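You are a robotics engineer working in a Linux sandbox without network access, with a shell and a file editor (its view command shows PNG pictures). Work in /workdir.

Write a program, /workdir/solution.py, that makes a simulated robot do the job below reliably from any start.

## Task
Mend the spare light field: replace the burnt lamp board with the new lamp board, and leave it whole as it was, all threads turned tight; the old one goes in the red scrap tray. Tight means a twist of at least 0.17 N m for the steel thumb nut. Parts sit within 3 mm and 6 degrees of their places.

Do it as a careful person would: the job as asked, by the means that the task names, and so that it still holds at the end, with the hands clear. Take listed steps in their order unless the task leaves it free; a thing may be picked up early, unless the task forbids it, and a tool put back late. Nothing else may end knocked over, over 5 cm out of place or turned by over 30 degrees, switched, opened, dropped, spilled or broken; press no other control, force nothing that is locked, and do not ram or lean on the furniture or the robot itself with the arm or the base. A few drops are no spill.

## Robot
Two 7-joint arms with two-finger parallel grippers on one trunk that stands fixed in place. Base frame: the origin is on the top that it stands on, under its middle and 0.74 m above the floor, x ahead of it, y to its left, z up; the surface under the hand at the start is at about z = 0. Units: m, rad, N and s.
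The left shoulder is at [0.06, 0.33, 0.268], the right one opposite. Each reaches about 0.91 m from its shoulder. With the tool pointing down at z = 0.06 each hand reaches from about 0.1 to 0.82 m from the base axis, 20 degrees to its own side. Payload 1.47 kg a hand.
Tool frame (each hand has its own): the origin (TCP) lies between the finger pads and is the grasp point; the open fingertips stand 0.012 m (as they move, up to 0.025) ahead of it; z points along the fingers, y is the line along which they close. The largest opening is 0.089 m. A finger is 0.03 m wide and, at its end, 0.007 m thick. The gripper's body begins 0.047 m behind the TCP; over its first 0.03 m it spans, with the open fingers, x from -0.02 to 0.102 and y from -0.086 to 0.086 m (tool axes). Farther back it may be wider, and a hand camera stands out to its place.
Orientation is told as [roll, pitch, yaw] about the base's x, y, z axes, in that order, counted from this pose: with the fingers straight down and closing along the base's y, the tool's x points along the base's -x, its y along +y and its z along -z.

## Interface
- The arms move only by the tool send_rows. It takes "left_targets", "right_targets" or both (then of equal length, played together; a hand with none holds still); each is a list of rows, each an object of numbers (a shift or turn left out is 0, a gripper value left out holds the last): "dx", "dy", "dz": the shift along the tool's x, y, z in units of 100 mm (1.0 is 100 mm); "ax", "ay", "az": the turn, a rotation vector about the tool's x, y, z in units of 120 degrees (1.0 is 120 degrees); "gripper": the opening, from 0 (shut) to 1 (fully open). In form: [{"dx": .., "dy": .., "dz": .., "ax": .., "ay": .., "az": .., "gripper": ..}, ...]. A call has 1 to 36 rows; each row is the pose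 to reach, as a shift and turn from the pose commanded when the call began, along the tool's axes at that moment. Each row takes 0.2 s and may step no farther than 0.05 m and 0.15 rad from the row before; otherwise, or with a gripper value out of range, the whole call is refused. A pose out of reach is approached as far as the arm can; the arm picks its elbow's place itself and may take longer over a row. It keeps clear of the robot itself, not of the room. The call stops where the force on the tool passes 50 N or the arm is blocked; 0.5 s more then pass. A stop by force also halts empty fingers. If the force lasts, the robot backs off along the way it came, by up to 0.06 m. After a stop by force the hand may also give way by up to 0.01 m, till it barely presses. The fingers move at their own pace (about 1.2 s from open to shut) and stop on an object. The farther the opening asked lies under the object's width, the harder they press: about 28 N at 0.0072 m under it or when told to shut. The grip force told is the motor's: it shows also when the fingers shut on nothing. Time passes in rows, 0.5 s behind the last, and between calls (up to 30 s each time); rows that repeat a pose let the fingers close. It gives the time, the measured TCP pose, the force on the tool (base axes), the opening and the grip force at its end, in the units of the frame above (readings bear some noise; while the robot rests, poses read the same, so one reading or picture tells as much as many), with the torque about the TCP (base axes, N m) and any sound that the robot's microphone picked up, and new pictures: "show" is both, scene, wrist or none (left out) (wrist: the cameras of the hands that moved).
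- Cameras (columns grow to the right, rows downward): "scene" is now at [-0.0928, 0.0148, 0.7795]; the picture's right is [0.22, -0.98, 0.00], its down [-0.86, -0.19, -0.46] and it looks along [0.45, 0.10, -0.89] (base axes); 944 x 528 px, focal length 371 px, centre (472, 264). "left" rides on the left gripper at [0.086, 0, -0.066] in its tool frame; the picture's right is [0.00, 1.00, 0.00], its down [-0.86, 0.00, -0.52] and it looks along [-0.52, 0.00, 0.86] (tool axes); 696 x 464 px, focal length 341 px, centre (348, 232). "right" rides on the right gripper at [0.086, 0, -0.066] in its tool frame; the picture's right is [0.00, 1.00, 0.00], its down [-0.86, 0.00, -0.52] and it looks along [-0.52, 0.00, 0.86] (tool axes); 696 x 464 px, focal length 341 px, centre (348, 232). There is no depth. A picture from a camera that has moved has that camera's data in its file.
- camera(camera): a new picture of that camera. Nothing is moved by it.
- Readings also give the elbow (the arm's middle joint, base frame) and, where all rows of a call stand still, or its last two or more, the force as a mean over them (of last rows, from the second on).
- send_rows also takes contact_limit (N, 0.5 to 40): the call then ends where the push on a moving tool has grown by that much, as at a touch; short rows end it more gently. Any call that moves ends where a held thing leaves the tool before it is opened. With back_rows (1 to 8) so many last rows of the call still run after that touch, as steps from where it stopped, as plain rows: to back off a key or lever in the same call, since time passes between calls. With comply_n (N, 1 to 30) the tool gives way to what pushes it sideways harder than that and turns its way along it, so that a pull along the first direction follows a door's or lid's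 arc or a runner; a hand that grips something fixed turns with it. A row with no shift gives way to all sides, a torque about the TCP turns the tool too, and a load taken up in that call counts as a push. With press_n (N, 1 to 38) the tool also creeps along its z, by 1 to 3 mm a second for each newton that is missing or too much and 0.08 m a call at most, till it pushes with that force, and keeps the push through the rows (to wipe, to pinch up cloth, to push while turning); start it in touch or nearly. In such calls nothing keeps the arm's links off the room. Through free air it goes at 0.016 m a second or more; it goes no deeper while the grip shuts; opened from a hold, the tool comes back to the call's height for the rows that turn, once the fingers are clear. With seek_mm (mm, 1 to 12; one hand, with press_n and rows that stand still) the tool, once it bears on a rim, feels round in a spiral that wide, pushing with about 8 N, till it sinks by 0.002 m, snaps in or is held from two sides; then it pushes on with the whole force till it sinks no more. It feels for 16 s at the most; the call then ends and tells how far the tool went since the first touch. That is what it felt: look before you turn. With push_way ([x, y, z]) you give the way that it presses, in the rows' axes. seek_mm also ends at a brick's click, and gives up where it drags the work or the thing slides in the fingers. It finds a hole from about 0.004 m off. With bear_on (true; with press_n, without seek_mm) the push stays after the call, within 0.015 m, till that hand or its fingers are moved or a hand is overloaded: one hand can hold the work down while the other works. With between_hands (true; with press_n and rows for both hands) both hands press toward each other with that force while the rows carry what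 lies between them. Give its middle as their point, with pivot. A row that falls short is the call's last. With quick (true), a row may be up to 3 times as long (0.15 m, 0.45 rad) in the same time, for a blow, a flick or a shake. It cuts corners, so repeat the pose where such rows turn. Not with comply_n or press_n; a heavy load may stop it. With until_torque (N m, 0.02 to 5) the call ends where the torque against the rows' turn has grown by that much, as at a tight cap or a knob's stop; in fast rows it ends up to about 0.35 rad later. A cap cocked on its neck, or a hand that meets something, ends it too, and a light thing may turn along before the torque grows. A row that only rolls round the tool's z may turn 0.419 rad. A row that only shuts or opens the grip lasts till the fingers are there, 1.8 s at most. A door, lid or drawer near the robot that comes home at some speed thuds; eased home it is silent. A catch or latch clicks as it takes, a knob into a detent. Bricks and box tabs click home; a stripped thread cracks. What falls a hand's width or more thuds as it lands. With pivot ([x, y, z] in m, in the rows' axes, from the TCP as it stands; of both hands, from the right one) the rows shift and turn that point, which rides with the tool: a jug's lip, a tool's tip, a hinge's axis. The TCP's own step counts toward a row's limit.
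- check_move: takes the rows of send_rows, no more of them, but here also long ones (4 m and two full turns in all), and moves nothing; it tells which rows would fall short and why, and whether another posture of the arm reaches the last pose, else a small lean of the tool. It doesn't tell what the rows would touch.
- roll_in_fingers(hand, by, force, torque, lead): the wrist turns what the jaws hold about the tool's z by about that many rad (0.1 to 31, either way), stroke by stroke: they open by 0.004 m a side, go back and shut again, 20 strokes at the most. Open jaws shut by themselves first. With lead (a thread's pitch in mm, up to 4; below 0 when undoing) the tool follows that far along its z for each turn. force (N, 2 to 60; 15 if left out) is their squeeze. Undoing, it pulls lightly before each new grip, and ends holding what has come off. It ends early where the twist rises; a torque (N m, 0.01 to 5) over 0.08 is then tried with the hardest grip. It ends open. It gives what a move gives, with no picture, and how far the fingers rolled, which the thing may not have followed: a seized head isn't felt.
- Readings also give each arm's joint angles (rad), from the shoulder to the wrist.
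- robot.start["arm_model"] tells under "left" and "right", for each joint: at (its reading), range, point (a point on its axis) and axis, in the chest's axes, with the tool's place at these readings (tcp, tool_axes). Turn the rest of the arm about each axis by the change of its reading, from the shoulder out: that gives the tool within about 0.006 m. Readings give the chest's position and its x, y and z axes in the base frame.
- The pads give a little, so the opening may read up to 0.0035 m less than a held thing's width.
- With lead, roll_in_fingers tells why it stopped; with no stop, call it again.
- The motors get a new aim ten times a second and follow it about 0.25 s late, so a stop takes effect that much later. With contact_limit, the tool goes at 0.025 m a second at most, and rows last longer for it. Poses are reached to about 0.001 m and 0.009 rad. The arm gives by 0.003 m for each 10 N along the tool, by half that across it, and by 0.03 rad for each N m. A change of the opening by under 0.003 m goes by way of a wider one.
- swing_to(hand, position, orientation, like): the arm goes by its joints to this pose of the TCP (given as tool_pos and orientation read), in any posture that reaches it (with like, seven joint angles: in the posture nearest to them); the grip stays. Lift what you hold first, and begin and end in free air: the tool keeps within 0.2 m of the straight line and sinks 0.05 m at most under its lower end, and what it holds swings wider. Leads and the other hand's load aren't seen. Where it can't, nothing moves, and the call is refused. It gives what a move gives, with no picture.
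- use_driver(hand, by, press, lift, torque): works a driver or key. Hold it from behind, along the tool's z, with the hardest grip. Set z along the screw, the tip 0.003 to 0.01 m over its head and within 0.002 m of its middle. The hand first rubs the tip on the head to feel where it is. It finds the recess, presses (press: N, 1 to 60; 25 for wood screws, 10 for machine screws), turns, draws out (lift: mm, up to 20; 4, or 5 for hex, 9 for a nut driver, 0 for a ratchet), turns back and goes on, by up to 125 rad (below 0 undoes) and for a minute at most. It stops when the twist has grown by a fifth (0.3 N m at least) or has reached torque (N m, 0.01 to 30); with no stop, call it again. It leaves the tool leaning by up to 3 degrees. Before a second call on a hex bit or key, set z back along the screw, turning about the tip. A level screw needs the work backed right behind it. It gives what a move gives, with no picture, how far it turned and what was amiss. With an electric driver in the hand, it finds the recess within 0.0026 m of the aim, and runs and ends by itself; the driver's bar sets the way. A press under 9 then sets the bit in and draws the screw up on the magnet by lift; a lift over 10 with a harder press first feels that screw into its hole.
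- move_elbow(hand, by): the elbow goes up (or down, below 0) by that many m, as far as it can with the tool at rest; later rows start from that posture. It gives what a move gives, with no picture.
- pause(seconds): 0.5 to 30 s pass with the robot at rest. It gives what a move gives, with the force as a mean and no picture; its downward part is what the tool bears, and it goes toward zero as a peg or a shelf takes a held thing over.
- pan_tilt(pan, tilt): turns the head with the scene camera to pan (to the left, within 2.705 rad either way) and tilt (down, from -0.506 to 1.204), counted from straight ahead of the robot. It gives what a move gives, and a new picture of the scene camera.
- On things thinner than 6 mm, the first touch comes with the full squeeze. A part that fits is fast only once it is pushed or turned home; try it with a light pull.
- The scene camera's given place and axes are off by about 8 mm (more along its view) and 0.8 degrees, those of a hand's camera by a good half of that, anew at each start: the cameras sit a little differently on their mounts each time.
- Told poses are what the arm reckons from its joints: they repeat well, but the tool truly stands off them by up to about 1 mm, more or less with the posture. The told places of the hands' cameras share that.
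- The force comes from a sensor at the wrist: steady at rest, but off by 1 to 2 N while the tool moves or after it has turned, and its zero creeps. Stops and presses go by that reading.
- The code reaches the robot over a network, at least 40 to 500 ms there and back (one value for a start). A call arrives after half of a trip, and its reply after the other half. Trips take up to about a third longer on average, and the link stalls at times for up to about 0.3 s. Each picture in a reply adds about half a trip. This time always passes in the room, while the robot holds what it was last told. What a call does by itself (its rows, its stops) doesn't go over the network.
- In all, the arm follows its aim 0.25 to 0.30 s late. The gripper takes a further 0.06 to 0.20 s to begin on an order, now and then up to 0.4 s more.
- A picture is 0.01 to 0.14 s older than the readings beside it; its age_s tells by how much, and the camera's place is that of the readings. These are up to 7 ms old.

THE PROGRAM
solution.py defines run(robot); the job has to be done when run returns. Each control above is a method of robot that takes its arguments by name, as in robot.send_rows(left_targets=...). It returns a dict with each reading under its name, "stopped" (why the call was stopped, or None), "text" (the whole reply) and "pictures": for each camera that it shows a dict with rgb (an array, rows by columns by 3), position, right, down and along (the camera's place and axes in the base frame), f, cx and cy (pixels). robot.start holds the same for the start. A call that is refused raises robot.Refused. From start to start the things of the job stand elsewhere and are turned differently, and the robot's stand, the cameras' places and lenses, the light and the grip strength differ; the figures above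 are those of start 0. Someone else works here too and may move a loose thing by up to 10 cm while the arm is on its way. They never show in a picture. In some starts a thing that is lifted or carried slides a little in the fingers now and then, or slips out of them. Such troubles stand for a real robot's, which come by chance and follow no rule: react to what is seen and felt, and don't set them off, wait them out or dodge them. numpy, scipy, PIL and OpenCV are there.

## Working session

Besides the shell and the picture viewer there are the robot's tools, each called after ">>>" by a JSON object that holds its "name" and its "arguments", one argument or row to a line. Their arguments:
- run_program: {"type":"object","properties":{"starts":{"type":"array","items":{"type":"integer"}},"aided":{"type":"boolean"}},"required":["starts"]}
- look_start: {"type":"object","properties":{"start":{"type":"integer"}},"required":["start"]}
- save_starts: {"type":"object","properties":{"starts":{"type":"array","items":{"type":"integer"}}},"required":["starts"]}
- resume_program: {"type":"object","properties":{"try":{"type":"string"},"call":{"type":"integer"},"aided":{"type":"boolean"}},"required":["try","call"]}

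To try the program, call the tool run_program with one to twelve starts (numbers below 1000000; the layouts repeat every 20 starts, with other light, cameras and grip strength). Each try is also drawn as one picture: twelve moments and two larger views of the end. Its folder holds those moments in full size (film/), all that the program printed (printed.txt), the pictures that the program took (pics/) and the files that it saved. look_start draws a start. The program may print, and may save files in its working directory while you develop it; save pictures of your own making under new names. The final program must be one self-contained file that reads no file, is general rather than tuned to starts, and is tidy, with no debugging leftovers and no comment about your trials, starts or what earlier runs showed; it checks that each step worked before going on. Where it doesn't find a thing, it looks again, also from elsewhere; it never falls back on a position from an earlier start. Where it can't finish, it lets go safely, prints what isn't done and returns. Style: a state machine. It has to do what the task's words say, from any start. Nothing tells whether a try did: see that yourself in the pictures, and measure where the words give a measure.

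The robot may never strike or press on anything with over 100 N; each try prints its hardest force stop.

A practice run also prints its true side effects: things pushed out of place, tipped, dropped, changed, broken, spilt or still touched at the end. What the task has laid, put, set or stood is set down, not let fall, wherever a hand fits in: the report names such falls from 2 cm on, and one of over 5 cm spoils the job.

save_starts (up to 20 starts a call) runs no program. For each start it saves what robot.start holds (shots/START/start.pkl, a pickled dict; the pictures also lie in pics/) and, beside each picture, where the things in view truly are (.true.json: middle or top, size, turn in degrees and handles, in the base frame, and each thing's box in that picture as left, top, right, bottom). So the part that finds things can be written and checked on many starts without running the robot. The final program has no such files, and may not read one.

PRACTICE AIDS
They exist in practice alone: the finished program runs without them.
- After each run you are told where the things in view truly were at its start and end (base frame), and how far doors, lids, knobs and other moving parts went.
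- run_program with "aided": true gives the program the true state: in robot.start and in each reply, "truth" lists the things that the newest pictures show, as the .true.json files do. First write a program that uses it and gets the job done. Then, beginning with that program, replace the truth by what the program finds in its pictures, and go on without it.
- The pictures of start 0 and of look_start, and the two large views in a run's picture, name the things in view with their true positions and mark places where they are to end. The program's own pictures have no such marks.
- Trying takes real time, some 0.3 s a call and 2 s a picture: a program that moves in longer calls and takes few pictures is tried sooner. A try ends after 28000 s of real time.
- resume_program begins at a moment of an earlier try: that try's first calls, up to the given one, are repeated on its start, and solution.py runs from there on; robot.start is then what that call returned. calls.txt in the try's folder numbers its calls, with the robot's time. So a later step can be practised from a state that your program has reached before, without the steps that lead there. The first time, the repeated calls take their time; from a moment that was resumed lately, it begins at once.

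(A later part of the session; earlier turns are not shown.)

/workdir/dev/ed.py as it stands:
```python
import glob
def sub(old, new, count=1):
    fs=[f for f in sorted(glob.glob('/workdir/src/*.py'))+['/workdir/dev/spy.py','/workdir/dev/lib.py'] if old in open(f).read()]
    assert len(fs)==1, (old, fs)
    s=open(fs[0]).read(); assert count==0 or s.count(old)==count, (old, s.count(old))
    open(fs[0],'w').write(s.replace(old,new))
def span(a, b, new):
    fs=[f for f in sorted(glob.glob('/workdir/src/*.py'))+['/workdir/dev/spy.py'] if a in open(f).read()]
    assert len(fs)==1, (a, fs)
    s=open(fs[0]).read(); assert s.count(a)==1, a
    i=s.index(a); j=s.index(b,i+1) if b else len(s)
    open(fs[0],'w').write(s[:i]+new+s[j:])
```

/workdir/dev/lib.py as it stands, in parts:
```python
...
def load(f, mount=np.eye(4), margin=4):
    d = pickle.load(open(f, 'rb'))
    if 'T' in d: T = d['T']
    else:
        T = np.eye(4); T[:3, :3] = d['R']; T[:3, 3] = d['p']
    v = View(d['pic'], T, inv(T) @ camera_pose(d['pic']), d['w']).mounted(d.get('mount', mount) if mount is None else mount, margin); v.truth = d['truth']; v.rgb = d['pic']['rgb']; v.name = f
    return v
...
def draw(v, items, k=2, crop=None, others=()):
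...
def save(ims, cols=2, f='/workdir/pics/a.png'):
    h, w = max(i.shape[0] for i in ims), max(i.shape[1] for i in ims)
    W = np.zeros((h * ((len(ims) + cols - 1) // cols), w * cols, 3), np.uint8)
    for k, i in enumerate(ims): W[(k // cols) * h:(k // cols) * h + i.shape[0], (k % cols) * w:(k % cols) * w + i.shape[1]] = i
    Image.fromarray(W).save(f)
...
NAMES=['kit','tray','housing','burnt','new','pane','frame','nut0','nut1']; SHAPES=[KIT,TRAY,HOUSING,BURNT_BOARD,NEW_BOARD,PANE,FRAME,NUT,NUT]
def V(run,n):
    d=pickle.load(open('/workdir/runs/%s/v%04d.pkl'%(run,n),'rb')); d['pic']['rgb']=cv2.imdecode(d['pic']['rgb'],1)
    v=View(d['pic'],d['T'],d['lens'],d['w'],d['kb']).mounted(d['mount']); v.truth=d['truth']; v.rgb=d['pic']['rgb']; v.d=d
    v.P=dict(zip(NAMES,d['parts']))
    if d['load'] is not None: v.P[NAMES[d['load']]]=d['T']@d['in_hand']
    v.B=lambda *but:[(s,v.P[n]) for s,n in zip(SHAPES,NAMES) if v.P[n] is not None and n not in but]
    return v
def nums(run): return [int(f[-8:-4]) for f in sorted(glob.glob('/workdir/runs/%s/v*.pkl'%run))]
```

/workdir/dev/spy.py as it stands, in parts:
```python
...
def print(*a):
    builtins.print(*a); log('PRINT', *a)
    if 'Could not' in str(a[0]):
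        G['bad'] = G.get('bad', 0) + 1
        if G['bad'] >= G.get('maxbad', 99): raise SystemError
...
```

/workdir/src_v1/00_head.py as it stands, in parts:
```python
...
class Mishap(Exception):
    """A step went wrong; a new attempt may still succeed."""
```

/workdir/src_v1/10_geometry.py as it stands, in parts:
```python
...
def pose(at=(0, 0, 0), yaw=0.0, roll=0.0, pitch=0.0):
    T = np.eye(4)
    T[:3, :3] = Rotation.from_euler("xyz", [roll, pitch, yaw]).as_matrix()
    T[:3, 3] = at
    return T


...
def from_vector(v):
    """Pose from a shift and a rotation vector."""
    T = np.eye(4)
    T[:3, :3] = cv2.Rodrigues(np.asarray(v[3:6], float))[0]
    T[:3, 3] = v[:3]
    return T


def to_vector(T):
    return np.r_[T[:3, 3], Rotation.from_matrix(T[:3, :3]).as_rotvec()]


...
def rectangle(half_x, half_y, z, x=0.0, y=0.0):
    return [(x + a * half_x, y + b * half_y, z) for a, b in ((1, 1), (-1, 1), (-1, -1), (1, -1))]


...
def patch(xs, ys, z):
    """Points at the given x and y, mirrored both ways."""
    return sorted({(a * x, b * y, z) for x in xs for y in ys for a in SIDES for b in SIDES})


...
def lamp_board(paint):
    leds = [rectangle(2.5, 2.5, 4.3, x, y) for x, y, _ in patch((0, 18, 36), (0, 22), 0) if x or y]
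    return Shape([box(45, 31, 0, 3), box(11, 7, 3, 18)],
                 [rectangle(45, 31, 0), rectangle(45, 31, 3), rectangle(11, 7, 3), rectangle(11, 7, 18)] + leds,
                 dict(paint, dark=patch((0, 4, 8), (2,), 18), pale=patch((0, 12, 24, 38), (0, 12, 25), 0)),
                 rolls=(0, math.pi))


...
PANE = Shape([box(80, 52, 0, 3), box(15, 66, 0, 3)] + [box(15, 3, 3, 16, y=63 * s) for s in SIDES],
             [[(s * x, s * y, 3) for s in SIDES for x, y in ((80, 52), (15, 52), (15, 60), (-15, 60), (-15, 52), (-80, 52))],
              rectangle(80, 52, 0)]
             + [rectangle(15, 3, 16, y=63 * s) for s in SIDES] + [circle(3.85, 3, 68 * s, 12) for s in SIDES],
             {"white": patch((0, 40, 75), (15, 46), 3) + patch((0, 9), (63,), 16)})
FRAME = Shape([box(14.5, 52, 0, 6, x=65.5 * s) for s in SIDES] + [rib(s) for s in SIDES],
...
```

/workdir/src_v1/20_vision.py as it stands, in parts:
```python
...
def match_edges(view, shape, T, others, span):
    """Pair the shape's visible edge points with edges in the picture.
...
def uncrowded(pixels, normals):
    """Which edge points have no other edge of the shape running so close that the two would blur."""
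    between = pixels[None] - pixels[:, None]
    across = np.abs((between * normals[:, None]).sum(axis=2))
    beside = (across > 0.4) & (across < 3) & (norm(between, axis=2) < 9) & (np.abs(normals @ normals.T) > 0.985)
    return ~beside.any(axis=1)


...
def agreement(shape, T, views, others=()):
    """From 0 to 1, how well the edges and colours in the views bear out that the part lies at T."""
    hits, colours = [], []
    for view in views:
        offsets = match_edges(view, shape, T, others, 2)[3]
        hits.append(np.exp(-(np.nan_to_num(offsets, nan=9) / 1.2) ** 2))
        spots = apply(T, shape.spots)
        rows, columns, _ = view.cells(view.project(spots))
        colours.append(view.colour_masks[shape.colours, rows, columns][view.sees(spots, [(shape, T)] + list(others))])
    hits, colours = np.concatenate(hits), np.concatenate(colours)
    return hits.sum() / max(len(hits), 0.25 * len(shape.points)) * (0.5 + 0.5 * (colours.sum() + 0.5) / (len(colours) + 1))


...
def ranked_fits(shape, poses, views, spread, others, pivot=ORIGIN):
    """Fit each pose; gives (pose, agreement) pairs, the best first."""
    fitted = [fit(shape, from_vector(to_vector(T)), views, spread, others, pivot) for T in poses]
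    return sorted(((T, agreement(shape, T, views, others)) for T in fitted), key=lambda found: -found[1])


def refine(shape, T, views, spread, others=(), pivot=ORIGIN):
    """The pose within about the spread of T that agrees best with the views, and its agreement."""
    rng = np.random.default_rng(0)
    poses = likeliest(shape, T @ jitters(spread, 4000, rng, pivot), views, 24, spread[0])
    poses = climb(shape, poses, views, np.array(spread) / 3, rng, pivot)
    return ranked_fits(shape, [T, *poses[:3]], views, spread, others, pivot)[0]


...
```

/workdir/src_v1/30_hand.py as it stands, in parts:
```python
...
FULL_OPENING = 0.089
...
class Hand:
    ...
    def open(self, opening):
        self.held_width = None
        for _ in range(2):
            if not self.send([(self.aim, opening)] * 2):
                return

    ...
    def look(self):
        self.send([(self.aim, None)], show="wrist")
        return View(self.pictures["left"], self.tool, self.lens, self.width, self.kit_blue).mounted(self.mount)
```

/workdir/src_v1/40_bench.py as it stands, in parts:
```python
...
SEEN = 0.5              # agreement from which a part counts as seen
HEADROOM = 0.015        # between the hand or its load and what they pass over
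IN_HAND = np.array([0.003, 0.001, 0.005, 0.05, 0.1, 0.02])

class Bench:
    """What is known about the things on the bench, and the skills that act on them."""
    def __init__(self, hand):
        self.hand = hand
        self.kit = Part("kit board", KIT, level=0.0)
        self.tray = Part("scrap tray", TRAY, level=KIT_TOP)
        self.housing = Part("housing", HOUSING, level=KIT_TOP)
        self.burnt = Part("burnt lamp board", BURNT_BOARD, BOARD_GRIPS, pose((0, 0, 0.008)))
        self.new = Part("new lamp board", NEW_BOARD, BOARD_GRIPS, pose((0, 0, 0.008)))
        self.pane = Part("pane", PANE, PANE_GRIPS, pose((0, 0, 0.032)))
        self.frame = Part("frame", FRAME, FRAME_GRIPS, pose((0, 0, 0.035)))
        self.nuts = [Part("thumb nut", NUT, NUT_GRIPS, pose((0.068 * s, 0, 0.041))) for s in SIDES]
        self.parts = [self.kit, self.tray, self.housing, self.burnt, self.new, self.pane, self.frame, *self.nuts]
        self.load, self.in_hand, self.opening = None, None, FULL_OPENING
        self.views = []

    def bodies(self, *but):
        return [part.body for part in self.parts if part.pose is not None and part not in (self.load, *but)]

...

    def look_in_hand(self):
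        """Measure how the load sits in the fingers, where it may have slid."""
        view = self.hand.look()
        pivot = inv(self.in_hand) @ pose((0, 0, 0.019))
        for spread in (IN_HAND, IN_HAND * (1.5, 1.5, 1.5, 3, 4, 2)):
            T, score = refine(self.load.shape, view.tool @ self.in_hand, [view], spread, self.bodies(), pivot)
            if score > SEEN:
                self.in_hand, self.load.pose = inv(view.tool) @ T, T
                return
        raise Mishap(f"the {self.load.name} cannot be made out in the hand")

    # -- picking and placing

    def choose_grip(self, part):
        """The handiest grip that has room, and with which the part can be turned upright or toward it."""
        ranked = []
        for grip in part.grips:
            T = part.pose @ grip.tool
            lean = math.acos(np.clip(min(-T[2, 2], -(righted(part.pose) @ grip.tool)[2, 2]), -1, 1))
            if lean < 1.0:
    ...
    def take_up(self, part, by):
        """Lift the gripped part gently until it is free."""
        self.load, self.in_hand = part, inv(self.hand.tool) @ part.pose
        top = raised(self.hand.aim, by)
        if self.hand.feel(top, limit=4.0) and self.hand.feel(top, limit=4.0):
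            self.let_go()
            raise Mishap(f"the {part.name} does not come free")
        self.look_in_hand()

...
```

```bash
cd /workdir && awk '$1>=551 && $1<=634' runs/012_start3/log.txt | sed 's/ q \[.*\]  *$//; s/ q \[[^]]*\]//' | cut -c1-230
```

```text
 551.7 #246       . send 1 {'show': 'wrist'} p [240.5  58.1 129.8] o [0.0, -0.119, 1.576] F [0.2, -0.5, 0.0] Tz 0.01 w 0.0886
 551.7 #246    refine2 new [239.9  44.7  25.5] y90.3 t0.8 ERR [ 0.9 -0.3 -0.5] y90.0 t0 q0.76
 551.7 #246 STATE mount pane
 554.1 #247       . send 4  p [240.6 103.7 142.5] o [0.0, 0.342, 1.571] F [0.4, 0.5, -0.7] Tz -0.01 w 0.0886
 555.1 #248       . send 1 {'show': 'wrist'} p [240.9 103.5 142.7] o [0.0, 0.338, 1.573] F [0.4, 0.4, -0.6] Tz -0.01 w 0.0886
 556.9 #249       . send 4  p [240.5  49.  157.2] o [0.0, -0.122, 1.573] F [0.2, -0.4, -0.5] Tz 0.02 w 0.0886
 557.9 #250       . send 1 {'show': 'wrist'} p [240.7  49.1 157. ] o [0.0, -0.124, 1.573] F [0.0, -0.5, -0.3] Tz 0.01 w 0.0886
 557.9 #250    refine2 housing [239.3  45.1  35.2] y90.3 t0.0 ERR [ 1.3  0.1 -0.8] y-90.0 t0 q0.89
 557.9 #250   field housing [239.3  45.1  35.5] y90.3 t0.0 ERR [ 1.3  0.1 -0.5] y-90.0 t0
 561.1 #251       . send 7  p [241.8 286.9 123.8] o [-0.002, 0.337, 1.574] F [0.1, 0.3, -0.5] Tz 0.01 w 0.0886
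 562.1 #252       . send 1 {'show': 'wrist'} p [241.9 286.8 123.9] o [-0.002, 0.338, 1.574] F [0.2, 0.4, -0.3] Tz 0.0 w 0.0886
 563.9 #253       . send 4  p [242.3 233.9 138.5] o [0.0, -0.126, 1.574] F [0.2, -0.4, 0.0] Tz 0.02 w 0.0886
 565.0 #254       . send 1 {'show': 'wrist'} p [242.3 234.2 138.5] o [0.0, -0.12, 1.576] F [0.1, -0.5, -0.1] Tz 0.0 w 0.0886
 565.0 #254    refine2 pane [241.1 229.1  17.1] y90.4 t0.2 ERR [0.1 0.1 0.1] y-90.0 t0 q0.92
 568.1 #256       . send 3  p [305.  229.4  66.6] o [-0.002, -0.003, 1.583] F [0.1, -0.5, -0.1] Tz 0.0 w 0.0187
 569.1 #257       . send 1 {'show': 'wrist'} p [305.  229.3  66.6] o [-0.002, -0.003, 1.583] F [0.1, -0.4, -0.1] Tz -0.01 w 0.0187
 570.5 #258       . send 1  p [304.2 229.7  60.1] o [0.0, -0.003, 1.583] F [0.5, 0.0, -0.3] Tz 0.01 w 0.0187
 571.5 #259       . send 1  p [304.6 229.5  57.3] o [-0.002, -0.003, 1.574] F [0.1, -0.3, -0.5] Tz 0.0 w 0.0187
 572.6 #260       . send 1  p [304.4 229.5  54.1] o [0.0, -0.003, 1.574] F [0.2, -0.5, -0.2] Tz 0.0 w 0.0187
 574.6 #261       . send 6 {'contact_limit': 4.0} p [304.3 229.7  37.8] o [0.0, 0.005, 1.583] F [-0.4, 0.7, -0.1] Tz -0.01 w 0.0187
 574.6 #261   reached pane [241.1 229.1  16.8] y90.4 t0.0 ERR [ 0.1  0.1 -0.2] y-90.0 t0 cost 0.00 [  0.   -63.    29.17]
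 576.2 #262       . send 2  p [304.3 229.7  37.7] o [0.0, 0.005, 1.583] F [0.1, 0.6, 0.3] Tz -0.01 w 0.0061
 580.1 #263       . send 15 {'contact_limit': 4.0} p [304.4 229.7  66.4] o [0.005, 0.004, 1.583] F [-0.2, 0.0, -1.0] Tz 0.0 w 0.0061
 581.1 #264       . send 1 {'show': 'wrist'} p [304.4 229.8  66.3] o [0.005, 0.004, 1.583] F [-0.1, 0.0, -1.4] Tz 0.0 w 0.0061
 581.1 #264    refine1 pane [241.2 228.9  45.4] y90.7 t0.2 ERR [ 0.2 -0.1 -0.6] y-89.0 t0 q0.77
 581.1 #264   in hand [ 0.05 63.09 29.19] [0.04 0.45 0.31]
 582.8 #265       . send 2  p [304.3 229.9 107.6] o [0.005, 0.004, 1.583] F [0.0, -0.4, -1.0] Tz 0.01 w 0.0061
 585.2 #266       . send 8  p [302.9  45.2 105.9] o [0.007, 0.009, 1.583] F [-0.1, 0.2, -0.9] Tz 0.01 w 0.0061
 586.3 #267       . send 1 {'show': 'wrist'} p [303.1  45.6 105.8] o [0.007, 0.009, 1.583] F [0.0, 0.1, -0.9] Tz 0.01 w 0.0061
 586.3 #267    refine1 pane [239.8  44.6  84.9] y90.6 t0.2 ERR [ 0.8 -0.4 -0.1] y-89.0 t0 q0.73
 586.3 #267   in hand [ 0.01 63.12 29.33] [0.12 0.6  0.43]
 587.7 #268       . send 1  p [303.3  45.7 100.4] o [0.014, 0.007, 1.585] F [-0.6, 0.2, -0.8] Tz 0.01 w 0.0061
 588.8 #269       . send 1  p [303.6  45.7  95.9] o [0.014, 0.007, 1.574] F [-0.3, -0.1, -0.9] Tz 0.01 w 0.0061
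 589.8 #270       . send 1  p [302.8  45.8  94.1] o [0.012, 0.007, 1.585] F [-0.5, 0.1, -1.0] Tz 0.0 w 0.0061
 593.2 #271       . send 14 {'contact_limit': 3.0} p [303.   45.7  74.5] o [0.016, 0.014, 1.58] F [0.4, 0.1, -0.6] Tz 0.0 w 0.0061 STOP stopped in row 13 (left hand): the force on the tool changed by as much as was asked; the  
 594.2 #272       . send 1 {'show': 'wrist'} p [303.   45.8  74.6] o [0.016, 0.014, 1.58] F [0.3, -0.3, -0.7] Tz -0.01 w 0.0061
 594.2 #272    refine1 pane [239.8  44.7  55.6] y90.5 t1.3 ERR [ 0.8 -0.3 -0.4] y-90.0 t2 q0.57
 594.2 #272   in hand [ 0.21 62.94 28.06] [-0.01 -0.26  0.24]
 594.2 #272   lowered 0.008059905853993986 goal [239.27  45.06  41.  ] off [ 0.36 -0.43  6.56] tilt 1.3
 597.7 #273       . send 11 {'contact_limit': 6.0} p [302.5  46.4  94.8] o [0.005, 0.016, 1.58] F [-0.1, 0.0, -1.3] Tz -0.01 w 0.0061
 598.7 #274       . send 1  p [303.   45.6 106.8] o [0.008, 0.009, 1.581] F [0.6, -0.3, -1.0] Tz -0.01 w 0.0061
 599.8 #275       . send 1  p [301.1  46.  105.1] o [-0.011, 0.002, 1.571] F [-0.3, 0.1, -0.9] Tz 0.0 w 0.0061
 600.8 #276       . send 1 {'show': 'wrist'} p [301.3  46.  105.2] o [-0.011, 0.002, 1.571] F [-0.2, 0.1, -1.1] Tz -0.01 w 0.0061
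 600.8 #276    refine1 pane [238.5  45.7  84.1] y90.1 t1.0 ERR [ 0.5 -0.3  0.1] y-90.0 t0 q0.67
 600.8 #276   in hand [ 0.2  62.97 28.39] [-0.06  0.33  0.2 ]
 602.2 #277       . send 1  p [302.4  45.7  99.2] o [-0.003, 0.0, 1.571] F [-0.2, -0.2, -0.9] Tz 0.01 w 0.0061
 603.3 #278       . send 1  p [301.4  46.1  96.1] o [0.004, -0.002, 1.579] F [0.2, -0.2, -0.8] Tz 0.0 w 0.0061
 604.3 #279       . send 1  p [302.2  45.8  93.1] o [0.005, 0.007, 1.572] F [0.0, -0.5, -1.1] Tz 0.0 w 0.0061
 607.5 #280       . send 14 {'contact_limit': 3.0} p [302.8  45.2  75. ] o [0.008, 0.002, 1.573] F [-0.2, 0.5, -0.7] Tz 0.0 w 0.0061 STOP stopped in row 12 (left hand): the force on the tool changed by as much as was asked; the  
 608.6 #281       . send 1 {'show': 'wrist'} p [302.9  45.1  75.2] o [0.008, 0.002, 1.573] F [-0.2, 0.4, -0.9] Tz 0.01 w 0.0061
 608.6 #281    refine1 pane [242.   43.4  56.2] y90.4 t2.7 ERR [ 3.  -1.6  0.2] y-90.0 t2 q0.72
 608.6 #281   in hand [ 1.53 61.07 27.51] [-0.23 -2.24  0.2 ]
 608.6 #281   lowered 0.010286545975056204 goal [239.27  45.06  41.  ] off [ 2.34 -1.68  7.18] tilt 2.7
 612.0 #282       . send 11 {'contact_limit': 6.0} p [302.6  45.5  96.1] o [0.008, 0.002, 1.573] F [0.3, 0.2, -0.7] Tz 0.0 w 0.0061
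 613.1 #283       . send 1  p [302.1  45.7 106.6] o [0.008, 0.002, 1.573] F [-0.2, 0.2, -0.7] Tz 0.0 w 0.0061
 614.1 #284       . send 1  p [298.1  47.4 106.8] o [-0.045, 0.012, 1.571] F [0.1, 0.0, -0.3] Tz -0.01 w 0.0061
 615.1 #285       . send 1 {'show': 'wrist'} p [298.3  47.3 106.9] o [-0.044, 0.013, 1.571] F [0.1, 0.1, -0.6] Tz 0.0 w 0.0061
 615.1 #285    refine1 pane [240.1  43.8  86.1] y90.4 t1.3 ERR [ 5.1 -3.2  2.1] y-90.0 t2 q0.65
 615.1 #285   in hand [ 3.21 59.3  26.3 ] [-0.42 -1.58 -0.11]
 616.6 #286       . send 1  p [297.8  49.5  99.2] o [-0.032, 0.0, 1.571] F [0.5, -0.2, 0.2] Tz 0.0 w 0.0061
 617.6 #287       . send 1  p [297.8  48.8  95.1] o [-0.032, 0.0, 1.573] F [0.1, -0.1, -0.1] Tz 0.0 w 0.0061
 618.6 #288       . send 1  p [298.   48.9  93.3] o [-0.024, 0.0, 1.573] F [0.3, 0.3, -0.1] Tz 0.0 w 0.0061
 620.3 #289       . send 14 {'contact_limit': 3.0} p [297.5  48.   90.9] o [-0.022, 0.0, 1.571] F [-0.3, -0.2, -0.2] Tz -0.02 w 0.0061 STOP stopped in row 4 (left hand): the force on the tool changed by as much as was asked; the c
 621.3 #290       . send 1 {'show': 'wrist'} p [297.8  49.1  91.1] o [-0.022, 0.0, 1.573] F [-0.5, -0.4, 0.0] Tz -0.01 w 0.0061
 621.3 #290    refine1 pane [239.5  48.9  71.7] y90.4 t1.7 ERR [ 4.5 -0.1  1.7] y-90.0 t0 q0.63
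 621.3 #290   in hand [ 0.09 59.09 26.06] [-0.29 -2.98  0.04]
 621.3 #290   lowered 0.024729058485082937 goal [239.26  45.96  41.  ] off [ 0.03  2.92 22.75] tilt 1.7
 623.2 #291       . send 3 {'contact_limit': 6.0} p [297.5  50.6  94.5] o [-0.024, -0.002, 1.573] F [0.3, -0.3, -1.0] Tz 0.0 w 0.0061
 624.2 #292       . send 1  p [297.6  50.2 106.1] o [-0.024, 0.0, 1.573] F [0.5, 0.1, -0.7] Tz 0.0 w 0.0061
 625.5 #293       . send 1  p [296.2  45.  106.4] o [-0.058, -0.003, 1.573] F [0.4, -0.2, -0.6] Tz 0.0 w 0.0061
 626.5 #294       . send 1 {'show': 'wrist'} p [296.3  45.  106.1] o [-0.056, -0.003, 1.573] F [0.3, -0.2, -0.8] Tz 0.01 w 0.0061
 626.5 #294    refine1 pane [239.1  41.   83.8] y90.3 t0.5 ERR [ 5.1 -4.   0.8] y-90.0 t3 q0.70
 626.5 #294   in hand [ 3.93 58.72 27.02] [-0.17 -2.83  0.12]
 628.0 #295       . send 1  p [296.2  49.3 100.5] o [-0.056, -0.003, 1.573] F [0.2, -0.4, -0.5] Tz 0.0 w 0.0061
 629.1 #296       . send 1  p [296.5  48.5  97.8] o [-0.047, 0.004, 1.573] F [0.3, 0.1, -0.2] Tz 0.0 w 0.0061
 630.2 #297       . send 1  p [296.5  48.8  94.6] o [-0.047, 0.004, 1.573] F [0.4, -0.5, -0.9] Tz 0.01 w 0.0061
 631.6 #298       . send 13 {'contact_limit': 3.0} p [296.7  48.7  93. ] o [-0.047, 0.004, 1.573] F [0.1, 0.6, -0.8] Tz -0.01 w 0.0061 STOP stopped in row 3 (left hand): the force on the tool changed by as much as was asked; the c
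 632.6 #299       . send 1 {'show': 'wrist'} p [296.8  48.6  93.2] o [-0.047, 0.004, 1.573] F [0.0, 0.5, -0.7] Tz -0.01 w 0.0061
 632.6 #299    refine1 pane [239.3  43.2  74. ] y90.4 t2.3 ERR [ 5.3 -4.8  4. ] y-90.0 t2 q0.79
 632.6 #299   in hand [ 5.2  58.38 24.49] [-0.32 -0.41 -0.14]
 632.6 #299   lowered 0.027726743470940986 goal [239.27  44.16  41.  ] off [ 0.38 -1.   25.01] tilt 2.3
```

```bash
cd /workdir && cat dev/show.py; python dev/show.py 012_start3 2 272 281 285 290
```

```text
"""show.py run cols n n n [o]"""
exec(open('/workdir/dev/lib.py').read())
a=sys.argv[1:]; ov='o' in a; a=[x for x in a if x!='o']; N=nums(a[0])
vs=[V(a[0],max(k for k in N if k<=int(n))) for n in a[2:]]
save([draw(v,v.B(),1) if ov else v.rgb for v in vs],int(a[1]))
```

View /workdir/pics/a.png

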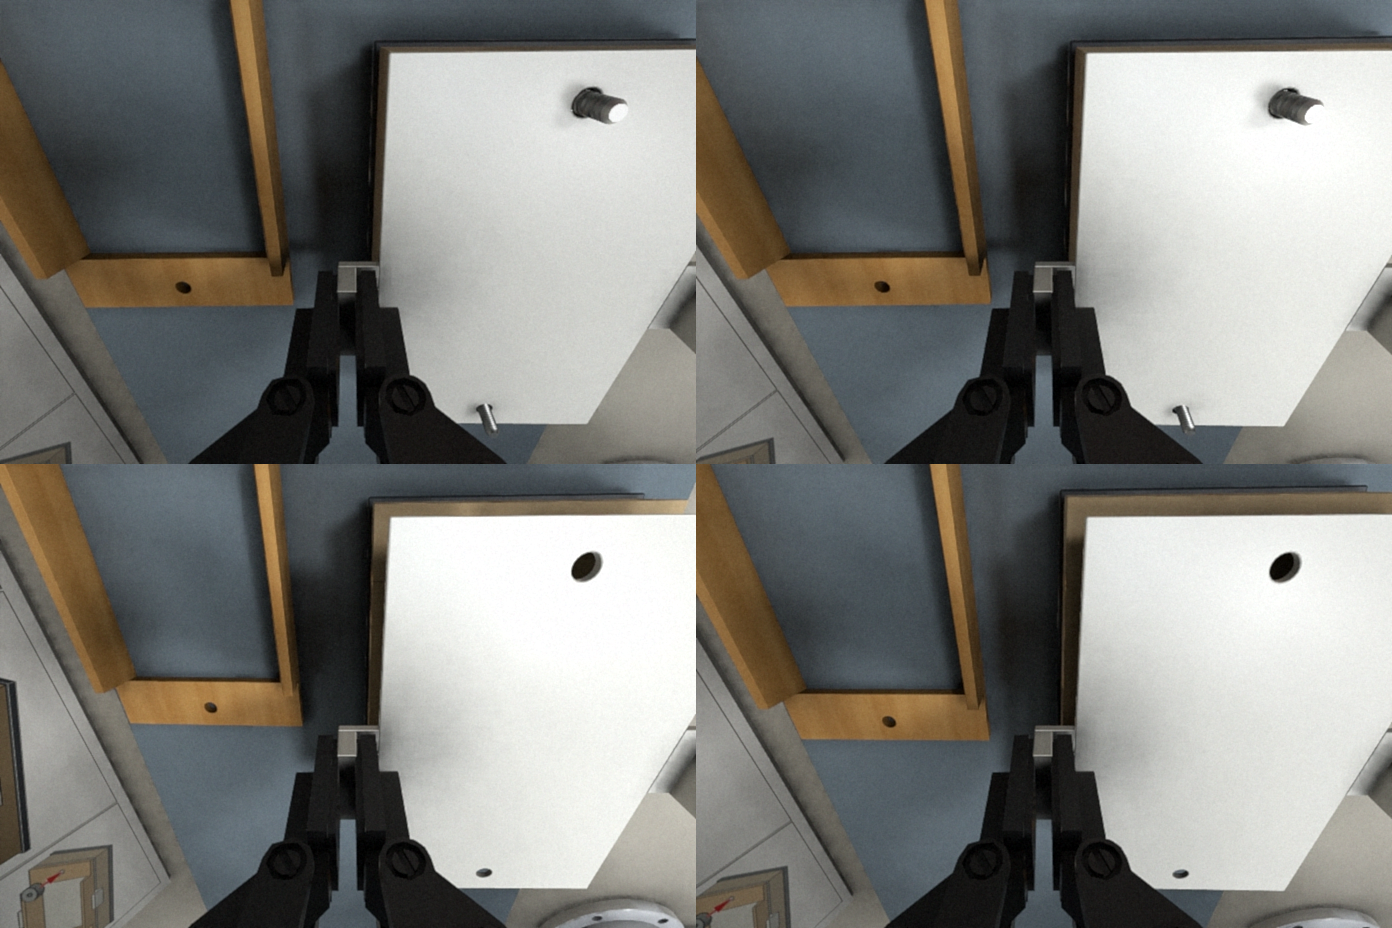

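```bash
cd /workdir && python - <<'E'
exec(open('/workdir/dev/lib.py').read())
ims=[]
for n,m in ((267,272),(272,276),(281,285),(285,290)):
    v=V('012_start3',n); w=V('012_start3',m)
    T=v.tool@w.d['in_hand']
    ims.append(draw(v,[(PANE,T)],2,(300,0,696,464),v.B('pane'))[::1])
save([cv2.resize(i,None,fx=0.75,fy=0.75,interpolation=cv2.INTER_AREA) for i in ims[:3]],3)
E
```

```text
(no output)
```

View /workdir/pics/a.png

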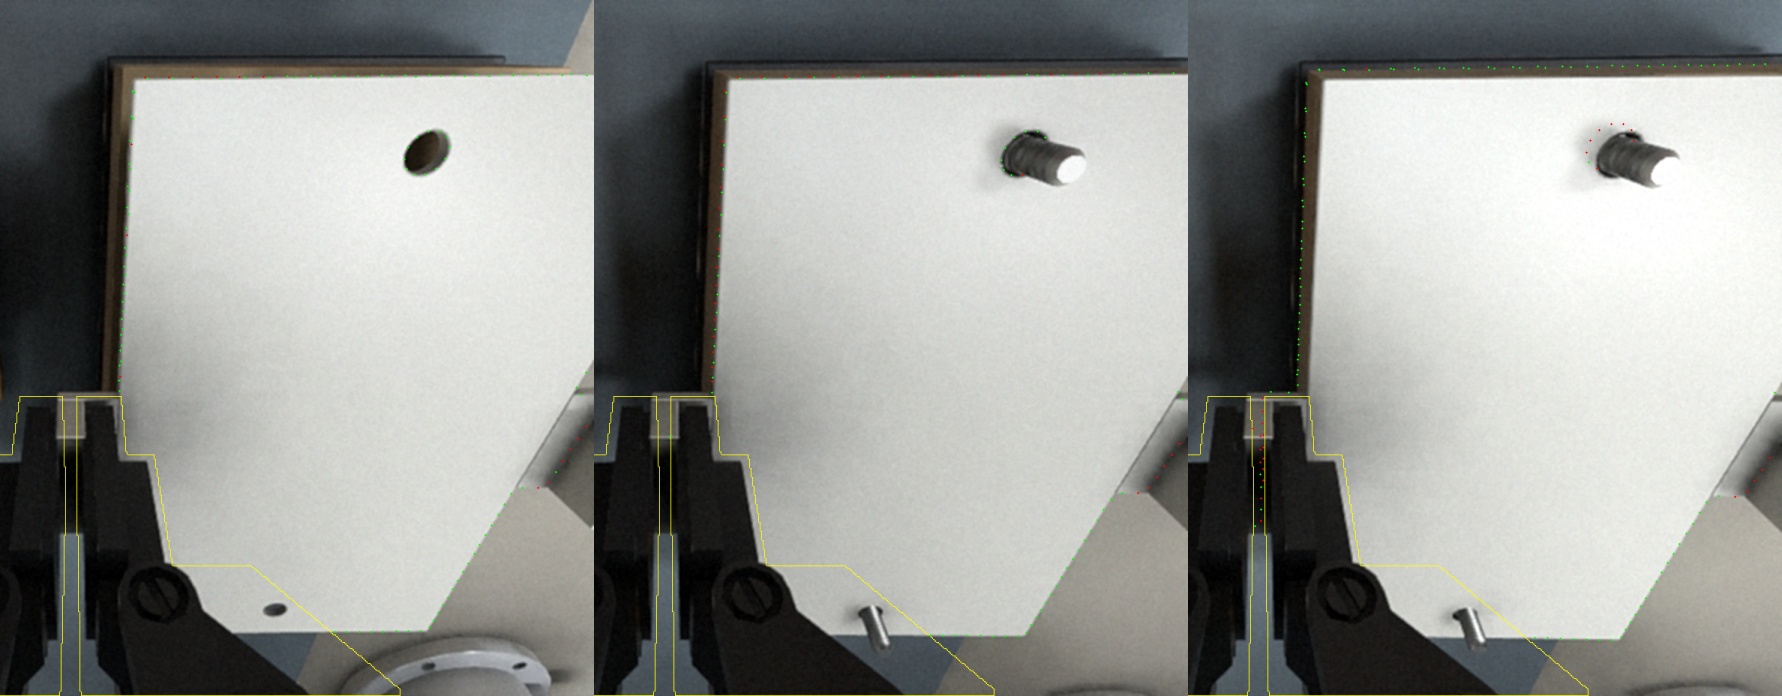

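```bash
cd /workdir && ls pics | head -50; python - <<'E'
exec(open('/workdir/dev/lib.py').read())
ims=[]
for run,n in (('012_start0',167),('012_start0',193),('012_start0',197),('012_start0',232)):
    v=V(run,n); ims.append(cv2.resize(v.rgb[20:300,200:500],None,fx=1.6,fy=1.6,interpolation=cv2.INTER_CUBIC))
save(ims,4)
E
awk '/      \. /{t=$1; match($0,/q \[[^]]*\]/); if(t-l>25){print t, substr($0,RSTART,RLENGTH); l=t}}' runs/012_start0/log.txt | paste - - 
```

```text
a.png
m0.png
m12.png
m16.png
m4.png
m8.png
26.8 q [ 1.3 -0.5 -0.4  3.   0.6  0.2 -1.2]	52.4 q [ 0.7 -0.   0.5  2.5  0.4  0.3 -0.7]
77.9 q [ 0.6 -0.4  0.4  2.5  0.1  1.1 -0.6]	103.1 q [ 0.6  0.   0.5  2.5 -0.   0.6 -2.6]
133.1 q [ 0.5  0.   0.6  2.5 -0.   0.6 -2.6]	162.2 q [ 0.5  0.   0.6  2.5 -0.   0.6 -2.6]
187.9 q [ 0.5  0.4  0.5  2.2 -0.3  0.7 -0.3]	214.3 q [ 0.8 -0.5  0.1  2.9  0.1  0.7 -2.8]
242.9 q [ 0.8 -0.4  0.1  2.9  0.1  0.6 -2.8]	272.4 q [ 0.8 -0.4  0.1  2.9  0.1  0.6 -2.8]
298.2 q [ 0.2 -0.1  0.4  2.7  0.1  0.5 -1.1]	323.5 q [ 0.2  0.   0.7  2.4  0.1  0.8 -0.8]
349.1 q [-0.1 -0.2  0.6  2.6  0.7  0.7 -1.6]	374.7 q [-0.2 -0.2  1.1  2.6  0.3  0.7 -0.9]
401.2 q [-0.9 -0.7  1.9  1.9  0.6  1.2 -0.8]	428.0 q [-0.3 -0.3  1.4  2.7  0.6  0.6 -1. ]
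454.3 q [-0.9 -0.6  2.   1.9  0.5  1.1 -0.7]	480.4 q [-0.3 -0.   0.5  2.7  0.   0.4 -0.8]
505.9 q [ 0.1 -0.2  1.   2.7  0.3  0.6 -0.8]	532.4 q [-0.1 -1.1 -0.1  3.1  0.3  1.1 -1.8]
558.4 q [ 0.  -0.2  0.8  2.6  0.2  0.7 -0.8]	585.1 q [ 0.1  0.   0.7  2.3 -0.1  0.9 -0.7]
610.3 q [ 0.   0.   0.8  2.4  0.1  0.8 -0.8]	635.7 q [ 0.   0.   0.9  2.5  0.6  0.4 -1.2]
661.2 q [ 0.2 -0.1  0.9  2.5  0.1  0.7 -0.5]	687.7 q [-0.5 -0.6  1.6  2.4  0.8  0.9  2.1]
717.0 q [-0.5 -0.7  1.6  2.4  0.9  0.9  2. ]	742.8 q [-0.6 -0.2  1.7  2.5  0.3  0.7  0.4]
768.1 q [ 0.1 -0.2  1.   2.4  0.1  1.  -0.6]	796.4 q [ 0.  -0.2  0.5  2.7  0.2  0.6 -1.2]
823.2 q [-0.2 -1.   1.1  2.8  1.   1.2  1.7]	852.0 q [-0.3 -1.   1.3  2.8  1.1  1.1  1.7]
882.2 q [-0.3 -1.   1.3  2.8  1.1  1.1  1.7]	908.4 q [ 0.2 -0.7  0.7  2.8  0.4  1.1 -1.1]
933.9 q [ 1.  -0.4 -0.1  2.3 -0.   1.2 -0.7]	
```

View /workdir/pics/a.png

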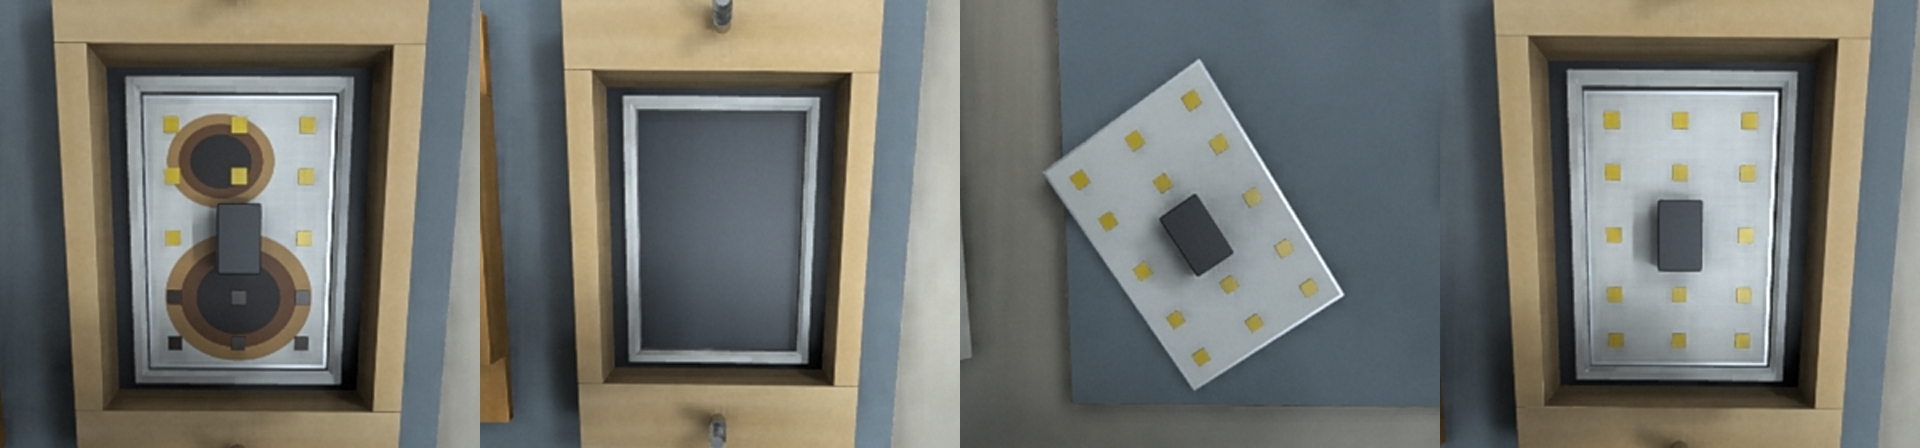

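```bash
cd /workdir && python - <<'E'
exec(open('dev/ed.py').read())
sub('''    """Which edge points have no other edge of the shape running so close that the two would blur."""''',
    '''    """Which edge points to keep: of edges that run so close that they blur, only the one listed first."""''')
sub("    return ~beside.any(axis=1)", "    return ~np.tril(beside).any(axis=1)")
sub('''        offsets = match_edges(view, shape, T, others, 2)[3]
        hits.append(np.exp(-(np.nan_to_num(offsets, nan=9) / 1.2) ** 2))''','''        _, pixels, normals, offsets = match_edges(view, shape, T, others, 2)
        hits.append(np.exp(-(np.nan_to_num(offsets[uncrowded(pixels, normals)], nan=9) / 1.2) ** 2))''')
sub("[rectangle(45, 31, 0), rectangle(45, 31, 3), rectangle(11, 7, 3), rectangle(11, 7, 18)]","[rectangle(45, 31, 3), rectangle(45, 31, 0), rectangle(11, 7, 18), rectangle(11, 7, 3)]")
sub('''{"white": patch((0, 40, 75), (15, 46), 3) + patch((0, 9), (63,), 16)})''','''{"white": patch((25, 55, 78.5), (15, 35, 50.5), 3) + patch((0, 9), (63,), 16)})''')
sub('''    return ranked_fits(shape, [T, *poses[:3]], views, spread, others, pivot)[0]''','''    return max(ranked_fits(shape, [T, *poses[:3]], views, spread, others, pivot),
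               key=lambda found: found[1] - 0.005 * norm(to_vector(inv(T @ pivot) @ found[0] @ pivot) / spread) ** 2)''')
sub("IN_HAND = np.array([0.003, 0.001, 0.005, 0.05, 0.1, 0.02])","""PADS = pose((0, 0, 0.019))                                      # where the fingers hold a part, in the tool frame
IN_HAND = np.array([0.003, 0.0005, 0.005, 0.04, 0.1, 0.012])    # how it may shift and turn there""")
span("    def look_in_hand(self):", "    # -- picking and placing", '''    def look_in_hand(self):
        """Measure how the load sits in the fingers; it may have slid and turned in the plane of the pads."""
        view = self.hand.look()
        slid = to_vector(inv(PADS) @ self.in_hand @ inv(self.as_gripped) @ PADS) * (1, 0, 1, 0, 1, 0)
        guess = PADS @ from_vector(slid) @ inv(PADS) @ self.as_gripped
        for spread in (IN_HAND, IN_HAND * (1.5, 2, 1.5, 4, 4, 2)):
            T, score = refine(self.load.shape, view.tool @ guess, [view], spread, self.bodies(), inv(guess) @ PADS)
            if score > SEEN:
                self.in_hand, self.load.pose = inv(view.tool) @ T, T
                return
        raise Mishap(f"the {self.load.name} cannot be made out in the hand")

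''')
sub("        self.load, self.in_hand = part, inv(self.hand.tool) @ part.pose\n","        self.load = part\n        self.in_hand = self.as_gripped = inv(self.hand.tool) @ part.pose\n")
sub("        self.load, self.in_hand, self.opening = None, None, FULL_OPENING\n        self.views = []","        self.load = self.in_hand = self.as_gripped = None\n        self.opening, self.views = FULL_OPENING, []")
E
cat > dev/t5.py <<'E'
"""offline in-hand replay: t5.py run..."""
exec(open('/workdir/dev/lib.py').read())
class H: pass
def replay(run):
    b=Bench(H()); last=None; out=[]
    for n in nums(run):
        d=pickle.load(open('/workdir/runs/%s/v%04d.pkl'%(run,n),'rb'))
        if d['load'] is None: last=None; continue
        v=V(run,n); b.hand.look=lambda: v
        for p,T in zip(b.parts,d['parts']): p.pose=T
        b.load=b.parts[d['load']]
        if last is None: b.in_hand=b.as_gripped=d['in_hand']; out.append('\n%s %d'%(NAMES[d['load']],n))
        last=1
        try: b.look_in_hand()
        except Mishap: out.append('FAIL'); continue
        x=to_vector(inv(PADS)@b.in_hand@inv(b.as_gripped)@PADS)*[1000,1000,1000,57.3,57.3,57.3]
        out.append('| %s q%.2f'%(' '.join('%.1f'%a for a in x),agreement(b.load.shape,b.load.pose,[v],b.bodies())))
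    return run+' '.join(out)
from multiprocessing import Pool
for s in Pool(2).map(replay,sys.argv[1:]): print(s)
E
OMP_NUM_THREADS=1 python dev/t5.py 012_start3 012_start2
```

```text
012_start3
nut0 54 | 0.8 0.2 -0.6 1.0 0.9 -0.8 q0.66 | 0.6 0.1 -0.4 -0.2 0.4 0.0 q0.73 | 0.7 0.0 -0.5 0.1 0.3 0.0 q0.89 
nut1 91 | 0.7 0.2 0.3 -0.8 0.1 0.4 q0.78 | 1.4 0.1 -0.4 -0.3 -0.0 0.0 q0.74 | 1.1 0.2 -0.1 -1.5 -0.4 -0.4 q0.70 
frame 116 | -0.5 0.7 1.0 0.1 0.1 -0.5 q0.82 | -0.4 0.8 0.8 0.2 0.1 -0.4 q0.85 | -0.2 0.7 0.4 0.1 0.1 -0.4 q0.87 
pane 142 | 0.2 0.2 -0.4 0.7 0.1 0.0 q0.83 | 0.1 0.1 -0.4 0.8 0.2 -0.0 q0.78 | 0.1 0.2 0.2 0.5 0.0 0.1 q0.85 
burnt 176 | -0.0 -0.2 -0.6 0.1 0.6 -0.1 q0.74 | -0.1 -0.2 2.0 0.6 0.1 -0.2 q0.78 | -0.1 -0.3 2.1 0.0 0.2 -0.4 q0.63 
new 231 | -0.4 0.8 -0.6 0.2 0.6 -0.1 q0.54 | -0.2 0.7 -1.1 -0.1 0.3 -0.1 q0.77 | 1.0 0.2 -2.2 -0.3 0.6 -0.3 q0.65 
pane 264 | 0.0 -0.1 -0.6 0.6 0.0 -0.3 q0.84 | 0.0 -0.0 -0.8 0.8 -0.1 -0.3 q0.82 | 0.0 -0.0 -0.4 -0.2 -0.0 -0.3 q0.75 | 0.0 -0.1 -0.9 0.4 0.0 -0.3 q0.79 | 0.0 -0.0 -0.3 -0.6 -0.3 -0.2 q0.73 | 0.0 -0.1 -0.8 0.0 -0.2 -0.2 q0.81 | 0.0 -0.1 -0.9 -0.6 -0.0 -0.3 q0.78 | 0.0 -0.1 -0.9 0.1 -0.0 -0.2 q0.81 | 0.0 -0.1 -1.0 0.1 -0.0 -0.2 q0.79 | 0.1 -0.1 -0.9 0.4 -0.1 -0.2 q0.79 | 0.0 -0.3 -0.8 -2.6 1.1 -0.1 q0.77 
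pane 336 | -0.4 1.4 -0.4 0.6 -0.0 0.1 q0.83 | -0.4 1.4 -0.6 0.9 -0.1 0.1 q0.84 | -0.4 1.4 -0.2 -0.1 -0.1 0.2 q0.76 | -0.5 1.4 -0.5 0.3 0.0 0.1 q0.83 | -0.4 1.4 -0.3 -0.3 -0.1 0.1 q0.76 | -0.4 1.3 -0.5 0.2 -0.0 0.1 q0.82 | -0.4 1.3 -0.4 -0.4 0.0 0.1 q0.80 | -0.4 1.2 -0.7 0.1 0.1 0.1 q0.79 | -0.4 1.3 -0.6 -0.4 0.1 0.1 q0.81 | -0.4 1.4 -0.5 -0.1 0.1 0.1 q0.79 | -0.4 1.3 -1.1 -0.6 0.2 0.1 q0.78 | -0.4 1.3 -0.9 0.1 0.3 0.1 q0.80 | -0.4 1.3 -0.8 -1.3 0.8 0.1 q0.78 
pane 416 | 0.1 0.2 -0.4 0.7 0.1 0.0 q0.84 | 0.1 0.2 -0.5 1.0 -0.0 0.0 q0.85 | 0.1 0.3 -0.5 0.3 0.2 0.0 q0.76 | 0.1 0.2 -0.7 0.7 0.2 0.1 q0.80 | 0.1 0.3 -0.5 0.9 0.2 0.0 q0.74 | 0.1 0.2 -0.4 1.0 0.2 0.0 q0.84 | 0.1 0.2 -1.0 0.4 0.3 -0.0 q0.79 | 0.1 0.2 -0.8 0.7 0.3 0.0 q0.80 | 0.1 0.1 -0.8 0.4 0.4 0.0 q0.81 | 0.1 0.2 -0.2 0.4 0.5 0.0 q0.82 | 0.1 0.2 -0.7 0.2 0.7 0.0 q0.81 | 0.1 0.2 -0.6 0.5 0.7 0.0 q0.81 | 0.1 0.1 -1.1 -0.4 0.9 -0.0 q0.76 | 0.1 0.2 -0.7 0.4 0.9 0.0 q0.81 | 0.0 0.2 0.2 0.5 0.9 0.0 q0.74 
frame 502 | -0.3 0.5 0.4 0.1 -0.1 -0.2 q0.85 | -0.4 0.5 0.6 0.2 -0.2 -0.2 q0.81 | -0.4 0.4 0.6 -1.0 -0.2 -0.2 q0.81 
nut0 535 | -0.0 0.2 -0.2 0.7 0.0 0.0 q0.88 | -0.2 0.2 -0.0 1.0 -0.1 0.1 q0.89 | 0.6 0.2 -1.1 0.6 0.9 -0.1 q0.88 
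nut1 601 | 0.2 0.1 -0.6 -1.3 -0.8 0.4 q0.69 | 0.8 -0.1 -1.0 0.6 0.3 0.5 q0.76 | 1.2 -0.0 -1.3 0.6 1.1 -0.0 q0.79
012_start2
nut0 53 | -0.1 0.0 -0.4 0.1 0.2 -0.0 q0.84 | -0.1 0.0 -0.6 -0.9 -0.1 0.1 q0.85 | -0.0 -0.0 -0.6 -0.3 -0.1 0.8 q0.90 
nut1 93 | 0.0 -0.1 -0.6 -0.5 -0.1 -0.3 q0.84 | 0.2 -0.1 -0.8 -0.4 -0.2 0.0 q0.78 | 0.1 -0.1 -0.8 -0.4 -0.2 -0.0 q0.78 
frame 118 | 0.4 0.4 0.7 -0.3 -0.1 -0.1 q0.86 | 0.3 0.5 1.0 -0.4 0.0 -0.1 q0.84 | 0.5 0.4 0.7 -1.0 -0.1 -0.1 q0.88 
pane 144 | 0.1 -0.5 0.3 -0.0 -0.1 0.0 q0.80 | 0.1 -0.5 0.2 0.2 -0.1 0.0 q0.80 | 0.1 -0.5 0.3 0.1 -0.2 0.0 q0.80 
burnt 178 | -0.3 -0.2 0.0 0.1 0.4 -0.2 q0.81 | -0.4 -0.2 -0.0 -0.1 0.1 -0.1 q0.78 | -0.4 -0.2 0.0 -0.0 0.2 -0.1 q0.79 
new 208 | -0.2 0.5 -0.5 0.1 -0.5 -0.1 q0.79 | -0.1 0.5 -0.7 0.1 -0.4 -0.1 q0.84 | -0.1 0.5 -0.8 0.2 0.0 -0.4 q0.78 | -0.1 0.5 -0.7 0.1 -0.4 -0.1 q0.82 | -0.5 0.1 -0.4 -1.3 -0.3 -0.1 q0.70 
pane 251 | 0.2 0.1 -0.3 0.2 -0.1 0.0 q0.80 | 0.1 0.2 -0.3 0.3 -0.1 0.1 q0.80 | 0.1 0.2 0.3 -0.8 -0.3 0.0 q0.75 | 0.1 0.0 -1.6 0.6 -0.4 -0.0 q0.77 | 0.0 0.1 0.3 -0.0 -0.2 -0.1 q0.76 | 0.1 0.1 0.2 0.1 -0.2 0.0 q0.81 | 0.1 0.1 -0.3 -0.4 -0.4 0.0 q0.72 
frame 301 | -0.7 0.6 0.6 -0.4 0.1 -0.5 q0.84 | -0.8 0.8 0.8 -0.3 0.0 -0.4 q0.84 | -0.7 0.8 0.8 -0.5 -0.0 -0.4 q0.86 
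nut0 336 | 0.3 -0.0 -0.6 -0.7 -0.2 -0.0 q0.78 | 0.3 -0.0 -0.6 -0.8 -0.1 0.0 q0.93 | 0.5 -0.0 -0.8 -0.8 0.2 -0.0 q0.94 | 0.3 -0.1 -0.6 -0.6 -0.1 -0.0 q0.91 | 0.5 -0.1 -0.8 -1.1 0.2 -0.5 q0.87 
nut1 405 | 0.6 0.1 -1.0 -0.7 0.1 -0.0 q0.82 | 1.0 0.1 -1.4 -0.9 0.4 0.0 q0.84 | 1.2 0.1 -1.5 -0.5 0.8 -0.4 q0.86
```

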